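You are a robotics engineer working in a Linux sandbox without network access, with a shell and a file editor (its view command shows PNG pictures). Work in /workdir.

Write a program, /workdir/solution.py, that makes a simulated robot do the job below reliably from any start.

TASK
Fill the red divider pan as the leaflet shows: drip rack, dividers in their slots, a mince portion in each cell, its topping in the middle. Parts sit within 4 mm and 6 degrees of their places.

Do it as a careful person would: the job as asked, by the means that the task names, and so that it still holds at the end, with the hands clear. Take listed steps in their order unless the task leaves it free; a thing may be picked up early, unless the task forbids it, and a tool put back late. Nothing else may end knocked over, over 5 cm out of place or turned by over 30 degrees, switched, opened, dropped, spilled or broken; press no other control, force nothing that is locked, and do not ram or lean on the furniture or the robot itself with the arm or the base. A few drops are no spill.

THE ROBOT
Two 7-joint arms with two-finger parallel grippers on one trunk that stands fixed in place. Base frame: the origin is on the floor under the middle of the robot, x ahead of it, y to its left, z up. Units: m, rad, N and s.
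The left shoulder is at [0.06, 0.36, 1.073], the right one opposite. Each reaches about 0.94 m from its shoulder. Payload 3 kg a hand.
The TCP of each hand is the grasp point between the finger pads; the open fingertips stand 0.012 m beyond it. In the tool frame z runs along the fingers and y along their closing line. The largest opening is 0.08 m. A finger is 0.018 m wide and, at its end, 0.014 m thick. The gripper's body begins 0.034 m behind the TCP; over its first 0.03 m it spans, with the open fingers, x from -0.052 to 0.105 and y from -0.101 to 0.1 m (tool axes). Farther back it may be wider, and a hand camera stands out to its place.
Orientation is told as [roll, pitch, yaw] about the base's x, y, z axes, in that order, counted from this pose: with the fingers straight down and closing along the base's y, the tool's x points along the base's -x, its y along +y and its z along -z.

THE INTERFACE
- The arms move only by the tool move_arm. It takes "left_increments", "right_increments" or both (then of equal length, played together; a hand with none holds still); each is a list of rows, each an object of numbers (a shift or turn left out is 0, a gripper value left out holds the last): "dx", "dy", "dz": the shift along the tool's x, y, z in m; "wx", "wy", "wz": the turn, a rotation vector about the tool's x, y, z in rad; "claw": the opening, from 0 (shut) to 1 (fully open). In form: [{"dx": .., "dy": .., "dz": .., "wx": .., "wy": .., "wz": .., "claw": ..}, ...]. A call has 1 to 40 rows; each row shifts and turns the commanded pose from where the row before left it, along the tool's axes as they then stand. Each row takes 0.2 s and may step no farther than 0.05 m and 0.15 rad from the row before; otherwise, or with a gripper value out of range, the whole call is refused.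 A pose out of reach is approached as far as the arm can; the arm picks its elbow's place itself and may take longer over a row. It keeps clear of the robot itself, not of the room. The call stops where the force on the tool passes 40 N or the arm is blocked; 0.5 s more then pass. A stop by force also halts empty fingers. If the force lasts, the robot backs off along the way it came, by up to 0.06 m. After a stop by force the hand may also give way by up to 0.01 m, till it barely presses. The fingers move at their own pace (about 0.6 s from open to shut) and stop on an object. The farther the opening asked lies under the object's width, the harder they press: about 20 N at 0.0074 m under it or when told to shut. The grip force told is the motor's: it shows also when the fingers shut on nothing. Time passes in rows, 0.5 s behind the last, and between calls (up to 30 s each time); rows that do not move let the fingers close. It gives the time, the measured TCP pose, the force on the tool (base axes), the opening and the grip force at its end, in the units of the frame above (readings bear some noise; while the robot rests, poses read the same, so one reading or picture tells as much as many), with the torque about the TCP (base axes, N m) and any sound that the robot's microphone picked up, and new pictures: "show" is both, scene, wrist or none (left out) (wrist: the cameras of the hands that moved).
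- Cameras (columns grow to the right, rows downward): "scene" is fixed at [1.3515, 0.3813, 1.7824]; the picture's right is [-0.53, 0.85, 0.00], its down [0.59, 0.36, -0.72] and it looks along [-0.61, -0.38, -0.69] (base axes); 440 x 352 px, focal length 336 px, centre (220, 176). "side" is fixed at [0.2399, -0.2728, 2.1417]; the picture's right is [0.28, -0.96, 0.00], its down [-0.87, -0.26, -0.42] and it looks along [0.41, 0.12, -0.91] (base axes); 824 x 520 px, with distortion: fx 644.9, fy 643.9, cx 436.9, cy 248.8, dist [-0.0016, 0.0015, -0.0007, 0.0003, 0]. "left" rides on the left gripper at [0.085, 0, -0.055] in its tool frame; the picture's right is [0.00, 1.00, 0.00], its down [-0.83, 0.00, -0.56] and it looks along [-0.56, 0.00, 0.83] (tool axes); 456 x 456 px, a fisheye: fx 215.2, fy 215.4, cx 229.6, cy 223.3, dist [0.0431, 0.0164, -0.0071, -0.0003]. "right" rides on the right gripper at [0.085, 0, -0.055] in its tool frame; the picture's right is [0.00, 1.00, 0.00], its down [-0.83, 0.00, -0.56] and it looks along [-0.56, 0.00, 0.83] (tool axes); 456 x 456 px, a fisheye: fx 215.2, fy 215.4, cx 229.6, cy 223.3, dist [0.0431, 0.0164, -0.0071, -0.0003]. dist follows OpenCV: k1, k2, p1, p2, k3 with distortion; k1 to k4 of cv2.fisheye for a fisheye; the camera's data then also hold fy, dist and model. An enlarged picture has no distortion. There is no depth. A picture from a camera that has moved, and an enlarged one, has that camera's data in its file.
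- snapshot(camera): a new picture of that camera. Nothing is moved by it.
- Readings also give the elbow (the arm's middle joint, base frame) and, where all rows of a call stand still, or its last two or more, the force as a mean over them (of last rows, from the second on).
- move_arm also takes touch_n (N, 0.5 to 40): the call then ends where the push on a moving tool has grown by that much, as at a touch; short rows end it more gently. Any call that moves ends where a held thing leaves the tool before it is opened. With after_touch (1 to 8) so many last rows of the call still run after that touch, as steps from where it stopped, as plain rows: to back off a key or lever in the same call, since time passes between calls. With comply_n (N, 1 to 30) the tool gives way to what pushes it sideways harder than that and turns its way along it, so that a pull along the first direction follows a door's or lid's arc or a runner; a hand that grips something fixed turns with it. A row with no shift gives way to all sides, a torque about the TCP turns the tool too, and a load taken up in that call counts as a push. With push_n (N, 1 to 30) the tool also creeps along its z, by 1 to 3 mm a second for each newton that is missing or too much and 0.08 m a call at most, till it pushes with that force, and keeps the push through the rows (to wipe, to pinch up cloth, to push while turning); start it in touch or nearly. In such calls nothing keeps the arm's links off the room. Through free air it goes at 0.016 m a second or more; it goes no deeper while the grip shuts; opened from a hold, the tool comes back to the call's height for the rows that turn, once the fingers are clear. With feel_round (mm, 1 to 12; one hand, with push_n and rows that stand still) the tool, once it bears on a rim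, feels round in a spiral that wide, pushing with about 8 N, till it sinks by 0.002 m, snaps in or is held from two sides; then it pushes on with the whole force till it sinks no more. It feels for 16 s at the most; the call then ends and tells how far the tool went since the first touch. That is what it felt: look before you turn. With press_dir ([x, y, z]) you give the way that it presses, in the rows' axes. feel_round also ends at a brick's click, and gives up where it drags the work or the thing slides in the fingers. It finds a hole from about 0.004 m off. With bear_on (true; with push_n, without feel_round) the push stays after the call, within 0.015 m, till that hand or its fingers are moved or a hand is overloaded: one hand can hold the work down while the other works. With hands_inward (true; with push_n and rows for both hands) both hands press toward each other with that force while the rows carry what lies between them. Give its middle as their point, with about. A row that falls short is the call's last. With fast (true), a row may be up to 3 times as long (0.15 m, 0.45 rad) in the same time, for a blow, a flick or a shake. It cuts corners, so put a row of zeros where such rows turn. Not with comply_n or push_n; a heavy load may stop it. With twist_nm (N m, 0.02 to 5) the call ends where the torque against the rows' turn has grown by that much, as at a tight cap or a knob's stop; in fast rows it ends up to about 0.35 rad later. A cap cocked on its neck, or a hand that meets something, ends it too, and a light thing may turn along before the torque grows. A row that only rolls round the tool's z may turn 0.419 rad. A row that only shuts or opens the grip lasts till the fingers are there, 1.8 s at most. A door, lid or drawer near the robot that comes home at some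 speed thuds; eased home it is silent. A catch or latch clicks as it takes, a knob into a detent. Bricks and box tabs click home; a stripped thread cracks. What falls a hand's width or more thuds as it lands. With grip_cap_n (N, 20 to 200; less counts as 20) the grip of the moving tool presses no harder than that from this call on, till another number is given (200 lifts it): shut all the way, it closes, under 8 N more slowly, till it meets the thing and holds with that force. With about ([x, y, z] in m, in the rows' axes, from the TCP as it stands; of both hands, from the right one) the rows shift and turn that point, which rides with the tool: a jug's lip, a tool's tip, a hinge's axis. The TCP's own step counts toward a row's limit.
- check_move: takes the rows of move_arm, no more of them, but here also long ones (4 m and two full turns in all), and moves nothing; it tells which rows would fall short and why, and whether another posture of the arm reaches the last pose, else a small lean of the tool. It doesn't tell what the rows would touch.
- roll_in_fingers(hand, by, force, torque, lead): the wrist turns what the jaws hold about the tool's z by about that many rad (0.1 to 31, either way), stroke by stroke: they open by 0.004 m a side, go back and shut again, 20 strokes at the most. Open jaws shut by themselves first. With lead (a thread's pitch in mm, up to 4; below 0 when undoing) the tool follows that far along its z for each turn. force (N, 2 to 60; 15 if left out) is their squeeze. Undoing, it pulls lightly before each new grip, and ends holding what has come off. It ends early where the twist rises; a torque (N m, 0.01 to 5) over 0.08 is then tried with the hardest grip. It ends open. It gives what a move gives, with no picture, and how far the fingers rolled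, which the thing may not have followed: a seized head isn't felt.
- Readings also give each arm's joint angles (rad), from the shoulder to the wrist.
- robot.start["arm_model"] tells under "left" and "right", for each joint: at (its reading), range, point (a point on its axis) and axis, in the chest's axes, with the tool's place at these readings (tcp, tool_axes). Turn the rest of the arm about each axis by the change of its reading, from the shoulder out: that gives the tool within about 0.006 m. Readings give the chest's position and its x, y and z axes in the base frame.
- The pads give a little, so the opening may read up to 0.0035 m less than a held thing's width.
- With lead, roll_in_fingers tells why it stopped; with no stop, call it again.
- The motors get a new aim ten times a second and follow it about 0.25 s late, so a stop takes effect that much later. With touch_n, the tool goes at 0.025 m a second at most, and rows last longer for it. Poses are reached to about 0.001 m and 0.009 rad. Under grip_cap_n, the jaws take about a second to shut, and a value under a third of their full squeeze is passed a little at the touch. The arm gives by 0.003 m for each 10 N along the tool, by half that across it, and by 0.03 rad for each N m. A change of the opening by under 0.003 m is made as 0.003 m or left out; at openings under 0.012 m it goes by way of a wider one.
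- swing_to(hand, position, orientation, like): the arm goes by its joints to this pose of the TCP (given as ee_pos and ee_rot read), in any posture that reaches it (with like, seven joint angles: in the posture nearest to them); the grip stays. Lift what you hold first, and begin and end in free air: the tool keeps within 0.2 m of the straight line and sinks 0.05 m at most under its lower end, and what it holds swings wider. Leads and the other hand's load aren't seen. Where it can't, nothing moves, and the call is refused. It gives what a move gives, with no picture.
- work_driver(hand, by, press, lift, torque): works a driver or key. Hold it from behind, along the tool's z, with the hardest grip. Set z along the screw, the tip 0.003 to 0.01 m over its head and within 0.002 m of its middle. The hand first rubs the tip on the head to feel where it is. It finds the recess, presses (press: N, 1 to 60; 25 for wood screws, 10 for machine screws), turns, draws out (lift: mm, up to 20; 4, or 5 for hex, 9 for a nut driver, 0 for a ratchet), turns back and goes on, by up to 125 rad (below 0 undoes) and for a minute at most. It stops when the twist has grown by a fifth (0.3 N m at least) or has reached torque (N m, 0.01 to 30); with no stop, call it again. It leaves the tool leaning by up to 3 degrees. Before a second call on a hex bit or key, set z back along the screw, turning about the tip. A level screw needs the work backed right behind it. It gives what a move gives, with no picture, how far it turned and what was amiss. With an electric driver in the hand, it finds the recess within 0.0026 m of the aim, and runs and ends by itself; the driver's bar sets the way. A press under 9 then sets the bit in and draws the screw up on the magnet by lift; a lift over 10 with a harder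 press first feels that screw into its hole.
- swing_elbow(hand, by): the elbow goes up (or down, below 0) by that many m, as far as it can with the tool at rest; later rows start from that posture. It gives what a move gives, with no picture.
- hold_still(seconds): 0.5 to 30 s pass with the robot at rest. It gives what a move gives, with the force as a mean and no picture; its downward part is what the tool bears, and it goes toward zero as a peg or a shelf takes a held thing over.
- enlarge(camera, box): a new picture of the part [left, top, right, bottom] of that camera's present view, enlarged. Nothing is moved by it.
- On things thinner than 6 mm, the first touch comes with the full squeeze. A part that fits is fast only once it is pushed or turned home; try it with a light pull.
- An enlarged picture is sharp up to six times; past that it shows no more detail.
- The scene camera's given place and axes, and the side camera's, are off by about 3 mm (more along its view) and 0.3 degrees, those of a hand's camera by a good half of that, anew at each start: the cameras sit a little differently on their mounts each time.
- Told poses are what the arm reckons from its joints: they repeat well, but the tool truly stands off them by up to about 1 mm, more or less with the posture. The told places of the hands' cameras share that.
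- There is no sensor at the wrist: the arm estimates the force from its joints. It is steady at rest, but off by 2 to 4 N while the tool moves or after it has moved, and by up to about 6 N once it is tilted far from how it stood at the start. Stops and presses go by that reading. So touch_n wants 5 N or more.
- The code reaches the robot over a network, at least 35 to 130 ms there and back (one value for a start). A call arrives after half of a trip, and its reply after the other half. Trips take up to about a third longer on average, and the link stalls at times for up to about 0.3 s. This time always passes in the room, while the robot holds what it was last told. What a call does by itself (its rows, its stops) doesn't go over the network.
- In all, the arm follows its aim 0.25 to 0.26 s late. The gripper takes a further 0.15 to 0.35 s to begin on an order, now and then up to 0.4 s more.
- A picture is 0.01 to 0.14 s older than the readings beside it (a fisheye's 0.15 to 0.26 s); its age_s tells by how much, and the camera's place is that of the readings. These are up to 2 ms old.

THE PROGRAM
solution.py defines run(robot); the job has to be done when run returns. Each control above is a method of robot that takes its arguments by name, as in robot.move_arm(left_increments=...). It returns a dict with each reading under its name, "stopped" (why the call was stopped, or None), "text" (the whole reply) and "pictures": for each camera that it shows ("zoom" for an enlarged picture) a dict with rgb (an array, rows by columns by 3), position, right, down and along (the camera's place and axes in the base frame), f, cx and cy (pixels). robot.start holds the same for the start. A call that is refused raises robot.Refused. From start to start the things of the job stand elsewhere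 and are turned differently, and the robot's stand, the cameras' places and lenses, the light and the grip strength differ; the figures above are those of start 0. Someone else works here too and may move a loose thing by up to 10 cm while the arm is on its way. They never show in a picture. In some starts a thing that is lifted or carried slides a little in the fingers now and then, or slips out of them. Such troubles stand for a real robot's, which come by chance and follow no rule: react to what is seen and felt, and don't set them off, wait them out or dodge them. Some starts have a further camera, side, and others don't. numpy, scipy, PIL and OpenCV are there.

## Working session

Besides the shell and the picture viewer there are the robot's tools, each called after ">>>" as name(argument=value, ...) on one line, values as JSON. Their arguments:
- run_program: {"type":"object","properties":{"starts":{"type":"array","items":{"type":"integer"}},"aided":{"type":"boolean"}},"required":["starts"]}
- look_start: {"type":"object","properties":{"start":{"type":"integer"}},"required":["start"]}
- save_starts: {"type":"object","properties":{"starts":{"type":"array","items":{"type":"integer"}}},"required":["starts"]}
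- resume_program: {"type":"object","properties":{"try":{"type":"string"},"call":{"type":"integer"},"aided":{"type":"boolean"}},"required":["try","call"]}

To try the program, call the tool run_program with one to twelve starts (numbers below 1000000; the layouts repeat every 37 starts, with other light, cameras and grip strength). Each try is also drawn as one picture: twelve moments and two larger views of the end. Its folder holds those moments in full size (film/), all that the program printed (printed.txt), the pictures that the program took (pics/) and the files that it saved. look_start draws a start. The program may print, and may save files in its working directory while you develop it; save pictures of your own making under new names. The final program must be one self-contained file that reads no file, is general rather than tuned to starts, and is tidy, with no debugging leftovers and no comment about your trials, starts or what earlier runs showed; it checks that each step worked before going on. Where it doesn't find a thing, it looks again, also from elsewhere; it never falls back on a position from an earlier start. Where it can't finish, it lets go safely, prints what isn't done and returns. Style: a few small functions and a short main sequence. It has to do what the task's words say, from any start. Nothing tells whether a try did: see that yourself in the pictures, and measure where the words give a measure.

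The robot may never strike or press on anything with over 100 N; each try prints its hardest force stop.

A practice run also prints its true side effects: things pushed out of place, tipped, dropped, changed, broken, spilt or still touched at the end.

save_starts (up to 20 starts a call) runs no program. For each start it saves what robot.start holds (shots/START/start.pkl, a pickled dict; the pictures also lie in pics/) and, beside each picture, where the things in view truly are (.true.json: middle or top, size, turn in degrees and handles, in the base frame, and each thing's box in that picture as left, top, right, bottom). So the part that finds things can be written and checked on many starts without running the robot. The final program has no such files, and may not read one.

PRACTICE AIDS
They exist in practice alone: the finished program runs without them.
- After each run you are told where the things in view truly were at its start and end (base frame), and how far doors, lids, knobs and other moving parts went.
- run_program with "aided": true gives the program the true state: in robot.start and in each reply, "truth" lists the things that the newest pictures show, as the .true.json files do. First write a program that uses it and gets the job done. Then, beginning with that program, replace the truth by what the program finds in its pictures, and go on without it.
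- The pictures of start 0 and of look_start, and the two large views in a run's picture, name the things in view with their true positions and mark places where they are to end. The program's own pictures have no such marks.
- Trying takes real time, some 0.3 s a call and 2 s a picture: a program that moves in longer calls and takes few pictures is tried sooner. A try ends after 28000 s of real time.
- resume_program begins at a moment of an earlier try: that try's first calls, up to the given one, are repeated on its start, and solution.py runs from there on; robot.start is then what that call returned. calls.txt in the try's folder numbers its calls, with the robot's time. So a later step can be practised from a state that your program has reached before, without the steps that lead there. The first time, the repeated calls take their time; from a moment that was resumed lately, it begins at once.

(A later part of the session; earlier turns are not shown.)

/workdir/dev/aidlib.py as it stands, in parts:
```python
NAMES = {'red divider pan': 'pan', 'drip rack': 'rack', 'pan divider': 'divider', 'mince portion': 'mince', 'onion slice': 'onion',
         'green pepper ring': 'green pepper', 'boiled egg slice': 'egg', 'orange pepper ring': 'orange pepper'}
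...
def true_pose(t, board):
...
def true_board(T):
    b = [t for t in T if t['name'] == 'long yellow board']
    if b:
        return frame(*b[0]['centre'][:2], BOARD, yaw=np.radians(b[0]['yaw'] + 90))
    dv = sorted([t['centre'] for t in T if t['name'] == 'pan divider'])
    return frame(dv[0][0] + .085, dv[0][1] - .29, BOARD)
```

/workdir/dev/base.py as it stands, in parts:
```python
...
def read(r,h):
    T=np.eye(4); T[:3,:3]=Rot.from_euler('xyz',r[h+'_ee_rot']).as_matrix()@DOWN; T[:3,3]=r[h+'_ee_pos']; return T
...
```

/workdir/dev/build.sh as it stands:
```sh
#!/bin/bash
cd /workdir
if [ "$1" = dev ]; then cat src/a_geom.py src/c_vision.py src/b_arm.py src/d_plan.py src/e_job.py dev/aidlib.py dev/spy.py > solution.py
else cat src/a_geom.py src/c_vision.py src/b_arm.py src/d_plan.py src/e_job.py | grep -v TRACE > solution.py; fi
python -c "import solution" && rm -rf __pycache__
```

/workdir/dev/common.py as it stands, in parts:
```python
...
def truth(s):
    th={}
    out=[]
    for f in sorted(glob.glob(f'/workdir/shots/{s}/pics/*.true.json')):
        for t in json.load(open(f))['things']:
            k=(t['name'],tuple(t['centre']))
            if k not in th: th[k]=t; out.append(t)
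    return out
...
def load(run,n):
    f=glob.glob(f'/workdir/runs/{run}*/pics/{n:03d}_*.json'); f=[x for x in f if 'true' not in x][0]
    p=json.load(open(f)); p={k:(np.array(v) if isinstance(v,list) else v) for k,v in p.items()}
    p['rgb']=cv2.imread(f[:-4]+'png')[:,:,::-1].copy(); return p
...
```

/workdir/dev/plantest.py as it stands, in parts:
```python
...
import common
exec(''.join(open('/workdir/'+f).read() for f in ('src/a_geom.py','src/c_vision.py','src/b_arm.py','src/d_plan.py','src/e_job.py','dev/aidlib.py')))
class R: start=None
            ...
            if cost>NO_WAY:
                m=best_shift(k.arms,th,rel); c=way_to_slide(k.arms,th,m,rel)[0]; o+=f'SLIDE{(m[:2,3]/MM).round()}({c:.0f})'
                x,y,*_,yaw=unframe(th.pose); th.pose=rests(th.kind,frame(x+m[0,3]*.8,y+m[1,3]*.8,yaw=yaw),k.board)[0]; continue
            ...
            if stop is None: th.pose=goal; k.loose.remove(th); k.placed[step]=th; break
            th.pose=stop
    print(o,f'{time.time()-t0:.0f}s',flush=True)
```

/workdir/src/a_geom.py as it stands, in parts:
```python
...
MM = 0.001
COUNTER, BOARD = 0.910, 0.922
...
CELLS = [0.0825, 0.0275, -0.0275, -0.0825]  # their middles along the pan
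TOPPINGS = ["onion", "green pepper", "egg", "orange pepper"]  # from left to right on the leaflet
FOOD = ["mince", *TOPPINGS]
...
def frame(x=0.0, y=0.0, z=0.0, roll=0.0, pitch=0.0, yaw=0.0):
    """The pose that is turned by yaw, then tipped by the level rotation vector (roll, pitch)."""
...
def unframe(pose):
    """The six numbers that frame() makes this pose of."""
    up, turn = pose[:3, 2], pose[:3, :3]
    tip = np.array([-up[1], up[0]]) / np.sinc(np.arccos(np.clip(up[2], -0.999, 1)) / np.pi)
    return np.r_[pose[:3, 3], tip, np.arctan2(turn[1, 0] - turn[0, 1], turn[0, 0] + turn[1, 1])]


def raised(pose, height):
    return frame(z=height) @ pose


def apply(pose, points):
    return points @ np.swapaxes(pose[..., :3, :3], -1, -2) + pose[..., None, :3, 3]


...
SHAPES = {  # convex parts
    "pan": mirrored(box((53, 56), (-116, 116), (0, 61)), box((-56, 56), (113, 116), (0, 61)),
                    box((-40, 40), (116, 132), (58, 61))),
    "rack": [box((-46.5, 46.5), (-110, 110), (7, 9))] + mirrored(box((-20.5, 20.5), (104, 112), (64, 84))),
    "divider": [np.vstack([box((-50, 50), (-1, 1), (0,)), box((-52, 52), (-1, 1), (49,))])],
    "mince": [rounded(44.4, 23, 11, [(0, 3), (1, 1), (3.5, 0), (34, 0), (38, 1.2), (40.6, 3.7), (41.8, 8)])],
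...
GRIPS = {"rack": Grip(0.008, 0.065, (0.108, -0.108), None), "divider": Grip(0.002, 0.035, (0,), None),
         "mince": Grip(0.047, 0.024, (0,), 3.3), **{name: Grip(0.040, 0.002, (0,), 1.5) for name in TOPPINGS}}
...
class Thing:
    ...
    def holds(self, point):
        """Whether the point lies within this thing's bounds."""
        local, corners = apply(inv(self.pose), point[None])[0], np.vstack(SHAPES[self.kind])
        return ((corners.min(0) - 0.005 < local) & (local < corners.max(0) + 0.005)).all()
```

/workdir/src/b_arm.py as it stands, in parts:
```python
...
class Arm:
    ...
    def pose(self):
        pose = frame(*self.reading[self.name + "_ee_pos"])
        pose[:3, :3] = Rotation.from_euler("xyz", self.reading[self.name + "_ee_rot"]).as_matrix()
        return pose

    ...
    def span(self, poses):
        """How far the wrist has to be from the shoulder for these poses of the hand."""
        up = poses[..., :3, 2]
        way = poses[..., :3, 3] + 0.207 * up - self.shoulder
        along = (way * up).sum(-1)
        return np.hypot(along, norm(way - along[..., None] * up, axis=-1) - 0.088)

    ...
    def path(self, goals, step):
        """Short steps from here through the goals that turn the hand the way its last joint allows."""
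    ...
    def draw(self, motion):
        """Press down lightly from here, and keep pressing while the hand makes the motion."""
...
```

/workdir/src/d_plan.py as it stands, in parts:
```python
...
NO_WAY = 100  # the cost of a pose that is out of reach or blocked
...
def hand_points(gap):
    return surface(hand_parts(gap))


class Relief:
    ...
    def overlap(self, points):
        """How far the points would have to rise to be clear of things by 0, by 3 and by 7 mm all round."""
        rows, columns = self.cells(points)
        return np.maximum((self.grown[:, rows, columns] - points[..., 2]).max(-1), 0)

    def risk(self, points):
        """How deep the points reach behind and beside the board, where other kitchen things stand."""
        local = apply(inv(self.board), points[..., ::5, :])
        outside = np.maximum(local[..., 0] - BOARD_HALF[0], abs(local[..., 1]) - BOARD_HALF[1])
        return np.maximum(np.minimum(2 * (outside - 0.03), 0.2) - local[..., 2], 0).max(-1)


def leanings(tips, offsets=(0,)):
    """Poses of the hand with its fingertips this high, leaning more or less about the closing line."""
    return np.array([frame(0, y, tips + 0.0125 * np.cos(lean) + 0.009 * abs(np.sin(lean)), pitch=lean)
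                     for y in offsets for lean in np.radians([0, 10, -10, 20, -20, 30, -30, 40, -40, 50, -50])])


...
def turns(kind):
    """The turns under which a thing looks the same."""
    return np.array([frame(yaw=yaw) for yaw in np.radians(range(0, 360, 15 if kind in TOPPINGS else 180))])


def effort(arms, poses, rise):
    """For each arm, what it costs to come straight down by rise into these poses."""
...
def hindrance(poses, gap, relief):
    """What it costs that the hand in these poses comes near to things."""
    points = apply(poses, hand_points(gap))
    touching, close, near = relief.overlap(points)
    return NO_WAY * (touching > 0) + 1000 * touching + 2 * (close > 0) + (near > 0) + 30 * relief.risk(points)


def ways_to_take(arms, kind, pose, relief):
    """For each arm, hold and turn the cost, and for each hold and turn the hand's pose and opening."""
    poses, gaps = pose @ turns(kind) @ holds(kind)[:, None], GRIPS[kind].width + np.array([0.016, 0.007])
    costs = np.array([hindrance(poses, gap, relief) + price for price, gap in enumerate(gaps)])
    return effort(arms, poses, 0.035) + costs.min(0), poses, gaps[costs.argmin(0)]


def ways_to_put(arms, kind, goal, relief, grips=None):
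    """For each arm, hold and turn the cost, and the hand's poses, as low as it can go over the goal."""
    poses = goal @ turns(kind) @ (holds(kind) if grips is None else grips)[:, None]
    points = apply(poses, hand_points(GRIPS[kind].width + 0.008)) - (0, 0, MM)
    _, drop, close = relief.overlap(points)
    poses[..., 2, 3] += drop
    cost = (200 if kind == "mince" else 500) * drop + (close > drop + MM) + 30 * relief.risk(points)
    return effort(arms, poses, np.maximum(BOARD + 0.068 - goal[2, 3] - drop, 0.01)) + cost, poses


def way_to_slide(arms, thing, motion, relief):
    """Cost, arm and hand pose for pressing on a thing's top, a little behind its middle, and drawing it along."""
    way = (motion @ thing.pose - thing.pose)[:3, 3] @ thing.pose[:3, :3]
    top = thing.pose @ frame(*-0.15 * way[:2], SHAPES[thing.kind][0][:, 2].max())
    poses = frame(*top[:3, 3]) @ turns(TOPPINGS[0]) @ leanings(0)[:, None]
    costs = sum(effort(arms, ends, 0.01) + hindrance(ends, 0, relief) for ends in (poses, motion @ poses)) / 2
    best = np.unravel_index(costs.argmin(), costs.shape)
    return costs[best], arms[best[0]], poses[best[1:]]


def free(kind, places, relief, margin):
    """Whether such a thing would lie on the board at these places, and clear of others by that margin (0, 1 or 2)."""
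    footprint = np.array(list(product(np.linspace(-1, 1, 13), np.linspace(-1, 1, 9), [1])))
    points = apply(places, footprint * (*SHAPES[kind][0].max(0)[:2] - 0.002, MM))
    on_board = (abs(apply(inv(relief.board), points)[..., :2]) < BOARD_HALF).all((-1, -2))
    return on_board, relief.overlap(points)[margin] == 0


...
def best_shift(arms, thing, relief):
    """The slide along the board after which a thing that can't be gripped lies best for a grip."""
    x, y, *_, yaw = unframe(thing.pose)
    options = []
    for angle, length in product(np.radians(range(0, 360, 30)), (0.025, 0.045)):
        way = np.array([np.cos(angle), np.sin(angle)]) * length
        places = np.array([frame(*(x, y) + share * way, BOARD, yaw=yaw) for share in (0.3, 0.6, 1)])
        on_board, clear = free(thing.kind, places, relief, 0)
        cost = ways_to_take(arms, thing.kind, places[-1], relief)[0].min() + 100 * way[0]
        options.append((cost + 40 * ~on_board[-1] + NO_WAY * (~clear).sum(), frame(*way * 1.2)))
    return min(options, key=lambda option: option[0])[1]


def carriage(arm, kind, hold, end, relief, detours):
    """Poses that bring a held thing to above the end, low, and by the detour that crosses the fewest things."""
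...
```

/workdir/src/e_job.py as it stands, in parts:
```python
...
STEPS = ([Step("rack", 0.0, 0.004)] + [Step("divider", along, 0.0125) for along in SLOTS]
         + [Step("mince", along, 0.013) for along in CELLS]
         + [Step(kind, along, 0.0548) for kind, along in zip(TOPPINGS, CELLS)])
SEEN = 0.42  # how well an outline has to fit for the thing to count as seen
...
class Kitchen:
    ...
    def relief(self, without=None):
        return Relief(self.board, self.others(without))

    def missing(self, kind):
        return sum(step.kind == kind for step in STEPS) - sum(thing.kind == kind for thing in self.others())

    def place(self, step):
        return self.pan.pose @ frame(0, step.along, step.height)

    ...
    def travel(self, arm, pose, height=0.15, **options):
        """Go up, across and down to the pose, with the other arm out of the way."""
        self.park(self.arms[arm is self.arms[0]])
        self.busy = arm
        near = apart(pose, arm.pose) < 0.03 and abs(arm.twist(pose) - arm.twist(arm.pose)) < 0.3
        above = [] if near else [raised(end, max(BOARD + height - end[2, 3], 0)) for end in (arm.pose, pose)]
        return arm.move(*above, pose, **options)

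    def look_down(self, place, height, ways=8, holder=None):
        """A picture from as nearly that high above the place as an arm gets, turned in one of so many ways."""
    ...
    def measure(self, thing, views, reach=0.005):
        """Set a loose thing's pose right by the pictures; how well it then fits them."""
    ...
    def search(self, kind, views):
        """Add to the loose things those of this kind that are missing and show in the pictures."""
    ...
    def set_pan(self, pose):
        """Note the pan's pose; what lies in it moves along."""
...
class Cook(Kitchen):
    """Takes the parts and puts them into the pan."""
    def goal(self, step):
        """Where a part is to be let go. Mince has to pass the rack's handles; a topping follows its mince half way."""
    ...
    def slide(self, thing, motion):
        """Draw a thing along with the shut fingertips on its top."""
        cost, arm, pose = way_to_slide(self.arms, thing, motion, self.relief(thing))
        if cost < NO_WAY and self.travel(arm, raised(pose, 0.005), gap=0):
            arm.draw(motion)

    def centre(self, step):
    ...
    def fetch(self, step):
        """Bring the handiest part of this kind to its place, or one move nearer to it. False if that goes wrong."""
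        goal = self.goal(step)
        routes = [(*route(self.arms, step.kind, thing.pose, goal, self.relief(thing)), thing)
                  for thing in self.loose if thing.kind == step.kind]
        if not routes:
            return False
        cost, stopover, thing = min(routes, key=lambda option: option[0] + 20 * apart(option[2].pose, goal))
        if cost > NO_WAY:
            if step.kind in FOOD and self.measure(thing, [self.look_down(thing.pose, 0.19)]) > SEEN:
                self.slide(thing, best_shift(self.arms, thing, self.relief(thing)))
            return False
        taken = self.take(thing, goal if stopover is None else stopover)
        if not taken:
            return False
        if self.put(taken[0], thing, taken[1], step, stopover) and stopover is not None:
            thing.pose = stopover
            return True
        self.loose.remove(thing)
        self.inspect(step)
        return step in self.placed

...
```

```bash
cd /workdir; sed -i 's/            th.pose=stop$/            th.pose=stop\n        else: k.placed[step]=Thing(step.kind,goal); o+="FAIL"/' dev/plantest.py; (python dev/plantest.py $(seq 21 28) > /tmp/p1.txt 2>&1 & python dev/plantest.py $(seq 29 36) > /tmp/p2.txt 2>&1; wait); cat /tmp/p1.txt /tmp/p2.txt; python - <<'E'
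import sys; sys.path.insert(0,'dev')
import common
for s in (1,21):
    print(s,[(t['name'][:6],t['centre'],t.get('yaw'),t.get('tilt')) for t in common.truth(s) if t['name'][:3] in('red','min','ora','lon')])
E
```

```text
21 r:L10 d:L30 d:L10 d:L0 m:SLIDE[-30.   0.](0)SLIDE[-15.  26.](0)SLIDE[ -0. -30.](0)SLIDE[ 0. 30.](0)SLIDE[ -0. -30.](0)FAIL m:L20 m:R20 m:SLIDE[-54.   0.](0)R0 o:L20 g:R20 e:R10 o:R0 31s
22 r:L0 d:L0 d:L0 d:L0 m:L10 m:L20 m:L40 m:SLIDE[-27. -47.](0)L0 o:L10 g:L20 e:L40 o:L0 10s
23 r:L10 d:L0 d:L0 d:L0 m:L10 m:L30 m:R20 m:R10 o:L0 g:L10 e:L20 o:L0 9s
24 r:L10 d:L0 d:L0 d:L10 m:L30(17) m:L40 m:R50(14) m:SLIDE[-27. -47.](1)L20 o:R10L0 g:L0 e:L10 o:L10 9s
25 r:L0 d:L0 d:L0 d:L0 m:L10 m:R0 m:R0 m:R10(17) o:R0 g:R10 e:R10 o:R20 9s
26 r:L0 d:L0 d:L0 d:L10 m:L40(20) m:R0L0 m:R30 m:SLIDE[-27. -47.](0)R20 o:L20 g:L10 e:L0 o:L10 7s
27 r:L0 d:L0 d:L0 d:L0 m:L10 m:L10 m:L40 m:R30(15) o:L0 g:R30L0 e:L10 o:L40 15s
28 r:L0 d:L0 d:L0 d:L0 m:L0 m:R0 m:R10 m:R10 o:R0 g:R0 e:R10 o:R0 7s
29 r:L0 d:L0 d:L10 d:L10 m:R30 m:R20 m:SLIDE[-54.   0.](0)L10 m:SLIDE[-27. -47.](0)R0 o:L10 g:R20 e:R20 o:R0 13s
30 r:L0 d:L0 d:L10 d:L10 m:R30(15) m:R20 m:R10 m:SLIDE[-27. -47.](0)R10 o:R30 g:L0 e:L10 o:R0 11s
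31 r:L0 d:L0 d:L0 d:L0 m:L0 m:R10 m:L40 m:R20(19) o:L10 g:L10 e:L10 o:L0 9s
32 r:L0 d:L0 d:L0 d:L10 m:L0 m:R20 m:R10 m:R0 o:L10 g:L0 e:R10 o:L10 9s
33 r:L0 d:L0 d:L0 d:L0 m:R10 m:R0 m:R0 m:SLIDE[-27. -47.](0)R0 o:L10 g:L10 e:R10 o:R10 7s
34 r:L0 d:L0 d:L0 d:L0 m:L0 m:L0 m:L0 m:R10 o:L0 g:L0 e:L0 o:L0 7s
35 r:L10 d:L0 d:L0 d:L0 m:L30(16) m:R30 m:R20 m:SLIDE[-27. -47.](0)R20 o:L10 g:L20 e:L0 o:L10 6s
36 r:L0 d:L0 d:L0 d:L0 m:L0 m:L20 m:L30 m:SLIDE[-54.   0.](1)L0 o:L0 g:L0 e:L0 o:L0 6s
1 [('red di', [0.685, 0.068, 0.953], 91.0, 0), ('mince ', [0.765, -0.102, 0.943], -88.0, 0), ('mince ', [0.765, -0.178, 0.943], -93.0, 0), ('mince ', [0.765, -0.254, 0.943], -89.0, 0), ('mince ', [0.765, -0.33, 0.943], -91.0, 0), ('orange', [0.797, -0.037, 0.927], -37.0, 0), ('long y', [0.715, 0.06, 0.922], -90.0, 0)]
21 [('red di', [0.768, 0.041, 0.953], 4.0, 0), ('mince ', [0.737, 0.172, 0.943], 97.0, 0), ('mince ', [0.815, -0.178, 0.943], -93.0, 0), ('mince ', [0.815, -0.254, 0.943], -89.0, 0), ('mince ', [0.832, -0.32, 0.943], -89.0, 0), ('orange', [0.707, -0.152, 0.927], -105.0, 0), ('long y', [0.765, 0.06, 0.922], -90.0, 0)]
```

```bash
cd /workdir; python - <<'E'
import sys,json,glob; sys.path.insert(0,'dev')
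import common
print([(s,*[(t['centre'][:2],t.get('yaw')) for t in common.truth(s) if t['name'][:7]=='red div']) for s in range(37)])
T=json.load(open(glob.glob('shots/21/pics/*scene.true.json')[0])); print({k:(v if k!='things' else v[:2]) for k,v in T.items()})
E
grep -h "mince\|onion" runs/012_start21/notes.txt runs/012_start21/printed.txt 2>/dev/null | head -20; ls pics
```

```text
[(0, ([0.74, 0.135], -90.0)), (1, ([0.685, 0.068], 91.0)), (2, ([0.69, 0.085], -90.0)), (3, ([0.79, 0.085], -90.0)), (4, ([0.566, 0.032], 178.0)), (5, ([0.74, 0.185], -90.0)), (6, ([0.623, 0.058], -90.0)), (7, ([0.71, 0.235], 150.0)), (8, ([0.79, 0.085], -90.0)), (9, ([0.72, 0.202], 2.0)), (10, ([0.74, 0.035], -90.0)), (11, ([0.74, 0.035], -90.0)), (12, ([0.64, 0.085], -90.0)), (13, ([0.78, 0.246], -90.0)), (14, ([0.815, 0.11], -92.0)), (15, ([0.773, 0.186], 5.0)), (16, ([0.586, 0.023], 9.0)), (17, ([0.79, 0.135], -90.0)), (18, ([0.74, 0.235], -90.0)), (19, ([0.735, 0.226], -89.0)), (20, ([0.74, 0.085], -90.0)), (21, ([0.768, 0.041], 4.0)), (22, ([0.733, 0.252], -89.0)), (23, ([0.74, 0.135], -90.0)), (24, ([0.79, 0.185], -90.0)), (25, ([0.59, 0.085], -90.0)), (26, ([0.776, 0.139], -90.0)), (27, ([0.74, 0.235], -90.0)), (28, ([0.64, 0.035], -90.0)), (29, ([0.74, 0.035], -90.0)), (30, ([0.747, 0.044], -90.0)), (31, ([0.68, 0.138], -30.0)), (32, ([0.736, 0.053], -100.0)), (33, ([0.64, 0.085], -90.0)), (34, ([0.632, 0.248], -91.0)), (35, ([0.74, 0.135], -90.0)), (36, ([0.69, 0.235], -90.0))]
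{'time_s': 0.0, 'things': [{'name': 'red divider pan', 'centre': [0.768, 0.041, 0.953], 'size': [0.264, 0.112, 0.062], 'yaw': 4.0, 'tilt': 0, 'foot_top_z': [0.922, 0.984], 'box': [192, 165, 275, 251]}, {'name': 'drip rack', 'centre': [0.815, 0.36, 0.964], 'size': [0.224, 0.093, 0.084], 'yaw': -90.0, 'tilt': 0, 'foot_top_z': [0.922, 1.006], 'box': [271, 250, 373, 345]}]}
grip mince left 0.2 [-0.    0.    0.12] 0.063
grip mince left 0.2 [-0.    0.    0.12] 0.063
NOW mince [-24. 103.  -0.] [-0.  0. -1.]
grip mince left 0.1 [-0.    0.   -0.02] 0.063
grip mince left 0.1 [-0.    0.   -0.02] 0.063
down mince short 0.2 drop 0 
grip mince left 17.6 [-0.35 -0.6  -0.52] 0.063
grip mince left 17.6 [-0.35 -0.6  -0.52] 0.063
SLID mince [-0.4 -0.8  1.1] 4 0.0461
SLID mince [-0.8 -0.7 -1.8] 3 0.0461
down mince short -0.5 drop 44 
PUT mince 1.5 [-0.2  0.7  0. ] [-0.  0.  0.] t 225.3
grip mince right 1.6 [-0.01 -0.17 -0.05] 0.063
grip mince right 1.6 [-0.01 -0.17 -0.05] 0.063
down mince short 0.6 drop 0  the force on the tool changed by as much as was a
grip mince left 6.3 [-0.17 -0.3  -0.52] 0.063
grip mince left 6.3 [-0.17 -0.3  -0.52] 0.063
NOW mince [ 28. -12.  13.] [ -0.   0. -85.]
grip mince right 18.8 [ 0.4  -0.17 -0.02] 0.071
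grip mince right 18.8 [ 0.4  -0.17 -0.02] 0.071
```

>>> look_start(start=21)

```text
time_s: 0.0
left_ee_pos: [0.5727, 0.172, 1.2112]
left_ee_rot: [0.0, 0.0, 0.0]
left_wrist_force: [0.0, 0.0, 0.0]
left_torque: [0.0, 0.0, 0.0]
left_finger_gap: 0.0799
left_grasp_force: 0.0
left_joint angles: [0.262, -0.052, 0.087, 1.772, 0.005, 1.422, 0.347]
left_elbow: [0.1211, 0.3362, 1.3931]
right_ee_pos: [0.55, -0.2683, 1.1917]
right_ee_rot: [0.0, 0.0, 0.002]
right_wrist_force: [0.0, 0.0, 0.0]
right_torque: [0.0, 0.0, 0.0]
right_finger_gap: 0.0799
right_grasp_force: 0.0
right_joint angles: [0.094, -0.202, 0.082, 1.984, 0.017, 1.358, 0.169]
right_elbow: [0.0762, -0.3521, 1.399]
chest position: [-0.0, -0.0001, 1.073]
chest axes: [[1.0, -0.0002, 0.0], [0.0002, 1.0, 0.0], [0.0, 0.0, 1.0]]
pictures: runs/017_start21/pics/000_scene.png, runs/017_start21/pics/000_right.png, runs/017_start21/pics/000_left.png, runs/017_start21/pics/000_side.png
```

View /workdir/runs/017_start21/pics/000_side.png

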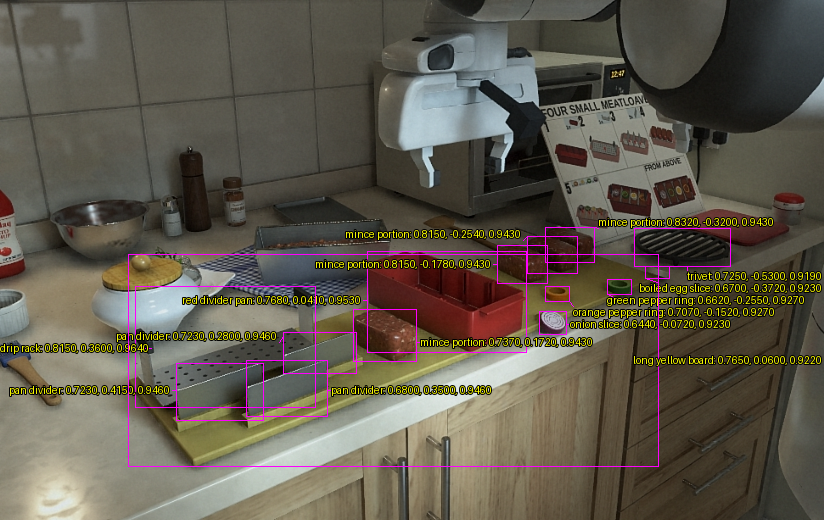

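```bash
cd /workdir; cat > /tmp/u7.py <<'E'
exec(open('/workdir/dev/plantest.py').read().split('for s in')[0])
np.set_printoptions(precision=3,suppress=True,linewidth=200)
for s in (21,15):
    k=Cook(R); T=common.truth(s); k.board=true_board(T); things=[Thing(NAMES[t['name']],true_pose(t,k.board)) for t in T if t['name'] in NAMES]
    k.set_pan([t for t in things if t.kind=='pan'][0].pose)
    for st in STEPS[:4]: k.placed[st]=Thing(st.kind,k.place(st))
    rel=k.relief()
    for st in (STEPS[4],STEPS[7]):
      g=k.goal(st)
      if g[0,3]<.8: continue
      for roll in (0,.1,.2,-.1,-.2):
        G=g@frame(z=.024)@frame(roll=roll)@frame(z=-.024)
        c,P=ways_to_put(k.arms,'mince',G,rel)
        o=np.argsort(c.ravel())[:3]
        print(s,roll,[( 'LR'[a],int(np.degrees(unframe(holds('mince')[h])[4])),round(c[a,h,t],1),round(k.arms[a].span(P[h,t]),3),round((P[h,t]@inv(holds('mince')[h]))[2,3]-g[2,3],3)) for a,h,t in zip(*np.unravel_index(o,c.shape))])
k=Cook(R); T=common.truth(1); k.board=true_board(T); things=[Thing(NAMES[t['name']],true_pose(t,k.board)) for t in T if t['name'] in NAMES]
k.set_pan([t for t in things if t.kind=='pan'][0].pose)
for st in STEPS[:11]: k.placed[st]=Thing(st.kind,k.place(st))
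th=[t for t in things if t.kind=='orange pepper'][0]; print(np.sort(ways_to_take(k.arms,th.kind,th.pose,k.relief())[0].ravel())[:5], unframe(k.pan.pose))
E
python /tmp/u7.py | sed 's/np.float64//g'
```

```text
21 0 [('L', -50, (16.9), (0.71), (0.052)), ('L', -40, (117.2), (0.72), (0.052)), ('L', 50, (117.3), (0.71), (0.052))]
21 0.1 [('L', -40, (13.8), (0.704), (0.049)), ('L', -50, (14.4), (0.696), (0.049)), ('L', 50, (14.8), (0.696), (0.049))]
21 0.2 [('L', -29, (11.5), (0.696), (0.047)), ('L', -40, (11.8), (0.688), (0.047)), ('L', -20, (12.0), (0.706), (0.047))]
21 -0.1 [('L', -50, (120.2), (0.724), (0.055)), ('L', 50, (120.7), (0.724), (0.055)), ('L', -40, (121.7), (0.736), (0.055))]
21 -0.2 [('L', -50, (124.3), (0.738), (0.059)), ('L', 50, (124.9), (0.738), (0.059)), ('L', -40, (127.3), (0.753), (0.059))]
15 0 [('L', -29, (14.9), (0.71), (0.052)), ('L', -40, (15.0), (0.702), (0.052)), ('L', 40, (15.4), (0.702), (0.052))]
15 0.1 [('L', -20, (11.7), (0.698), (0.049)), ('L', -29, (11.9), (0.69), (0.049)), ('L', -10, (12.2), (0.706), (0.049))]
15 0.2 [('L', -10, (9.9), (0.685), (0.047)), ('L', -20, (10.0), (0.677), (0.047)), ('L', 0, (10.4), (0.695), (0.047))]
15 -0.1 [('L', -50, (118.4), (0.711), (0.055)), ('L', -40, (118.7), (0.72), (0.055)), ('L', 50, (118.8), (0.711), (0.055))]
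15 -0.2 [('L', -50, (122.1), (0.726), (0.059)), ('L', 50, (122.6), (0.726), (0.059)), ('L', -40, (123.6), (0.738), (0.059))]
[106.215 106.526 107.828 107.994 109.383] [ 0.685  0.068  0.922 -0.     0.     0.017]
```

```bash
cd /workdir; python - <<'E'
s=open('src/d_plan.py').read()
a=s.index('def ways_to_put('); b=s.index('def free(')
s=s[:a]+'''def ways_to_put(arms, kind, goal, relief, grips=None):
    """For each arm, hold and turn the cost, and the hand's poses, as low as it can go over the goal."""
    rolls = (0, 0.1, -0.1) if kind == "mince" else (0,)
    places = np.concatenate([goal @ frame(roll=roll) @ turns(kind) for roll in rolls])
    poses = places @ (holds(kind) if grips is None else grips)[:, None]
    points = apply(poses, hand_points(GRIPS[kind].width + 0.008)) - (0, 0, MM)
    _, drop, close = relief.overlap(points)
    poses[..., 2, 3] += drop
    cost = (200 if kind == "mince" else 500) * drop + (close > drop + MM) + 30 * relief.risk(points)
    cost += np.repeat(60 * np.abs(rolls), len(turns(kind)))
    return effort(arms, poses, np.maximum(BOARD + 0.068 - goal[2, 3] - drop, 0.01)) + cost, poses


def way_to_slide(arms, thing, motion, relief):
    """Arm and hand pose for pressing on a thing's top, a little behind its middle, and drawing it along; or None."""
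    way = (motion @ thing.pose - thing.pose)[:3, 3] @ thing.pose[:3, :3]
    top = thing.pose @ frame(*-0.15 * way[:2], SHAPES[thing.kind][0][:, 2].max())
    poses = frame(*top[:3, 3]) @ turns(TOPPINGS[0]) @ leanings(0)[:, None]
    costs = sum(effort(arms, ends, 0.01) + hindrance(ends, 0, relief) for ends in (poses, motion @ poses))
    best = np.unravel_index(costs.argmin(), costs.shape)
    return (arms[best[0]], poses[best[1:]]) if costs[best] < NO_WAY else None


'''+s[b:]
s=s.replace('''    return min(options, key=lambda option: option[0])[1]


def carriage''','''    motions = (motion for _, motion in sorted(options, key=lambda option: option[0]))
    return next((motion for motion in motions if way_to_slide(arms, thing, motion, relief)), np.eye(4))


def carriage''')
open('src/d_plan.py','w').write(s)
s=open('src/e_job.py').read()
s=s.replace('''        cost, arm, pose = way_to_slide(self.arms, thing, motion, self.relief(thing))
        if cost < NO_WAY and self.travel(arm, raised(pose, 0.005), gap=0):
            arm.draw(motion)
''','''        arm, pose = way_to_slide(self.arms, thing, motion, self.relief(thing)) or (None, None)
        if arm and self.travel(arm, raised(pose, 0.005), gap=0):
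            arm.draw(motion)

    def loosen(self, thing):
        """Slide a thing that is hemmed in or too far off to where it can be gripped. True if it is seen there."""
        if self.measure(thing, [self.look_down(frame(*thing.pose[:3, 3]), 0.19)]) < SEEN:
            return False
        motion = best_shift(self.arms, thing, self.relief(thing))
        self.slide(thing, motion)
        self.loose.remove(thing)
        self.search(thing.kind, [self.look_down(motion @ frame(*thing.pose[:3, 3]), 0.24)])
        return not self.missing(thing.kind)
''')
s=s.replace('''            if step.kind in FOOD and self.measure(thing, [self.look_down(thing.pose, 0.19)]) > SEEN:
                self.slide(thing, best_shift(self.arms, thing, self.relief(thing)))
            return False
''','''            return step.kind in FOOD and self.loosen(thing)
''')
open('src/e_job.py','w').write(s)
s=open('dev/plantest.py').read()
s=s.replace("c=way_to_slide(k.arms,th,m,rel)[0]; o+=f'SLIDE{(m[:2,3]/MM).round()}({c:.0f})'","o+=f'SLIDE{(m[:2,3]/MM).round()}'")
open('dev/plantest.py','w').write(s)
E
dev/build.sh dev; (python dev/plantest.py 1 21 15 > /tmp/p1.txt 2>&1 & python dev/plantest.py 3 9 17 > /tmp/p2.txt 2>&1; wait); cat /tmp/p1.txt /tmp/p2.txt
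```

```text
 1 r:L10 d:L0 d:L0 d:L0 m:R20(15) m:R10 m:R0 m:R0 o:R20 g:L0 e:R10 o:SLIDE[ -0. -30.]R10 14s
21 r:L10 d:L30 d:L10 d:L0 m:L0L40(21) m:R10L20 m:SLIDE[-54.   0.]R20 m:R10 o:L20 g:R20 e:R10 o:R0 12s
15 r:L10 d:L10 d:L0 d:L0 m:L30(18) m:L20 m:L40(15) m:R30(15) o:L20 g:L10 e:R30 o:L10 7s
 3 r:L0 d:L10 d:L10 d:L10 m:R50(19) m:R40 m:R30 m:SLIDE[-47. -27.]R30(16) o:L30 g:L10 e:L20 o:L20 14s
 9 r:L0 d:L0 d:L0 d:L0 m:L20 m:L30 m:R40 m:R20 o:L0 g:L0 e:R30 o:L10 10s
17 r:L10 d:L0 d:L10 d:L10 m:L0 m:R0L0 m:SLIDE[-54.   0.]R40 m:SLIDE[-54.   0.]R30(16) o:L30 g:L20 e:L40 o:L20 8s
```

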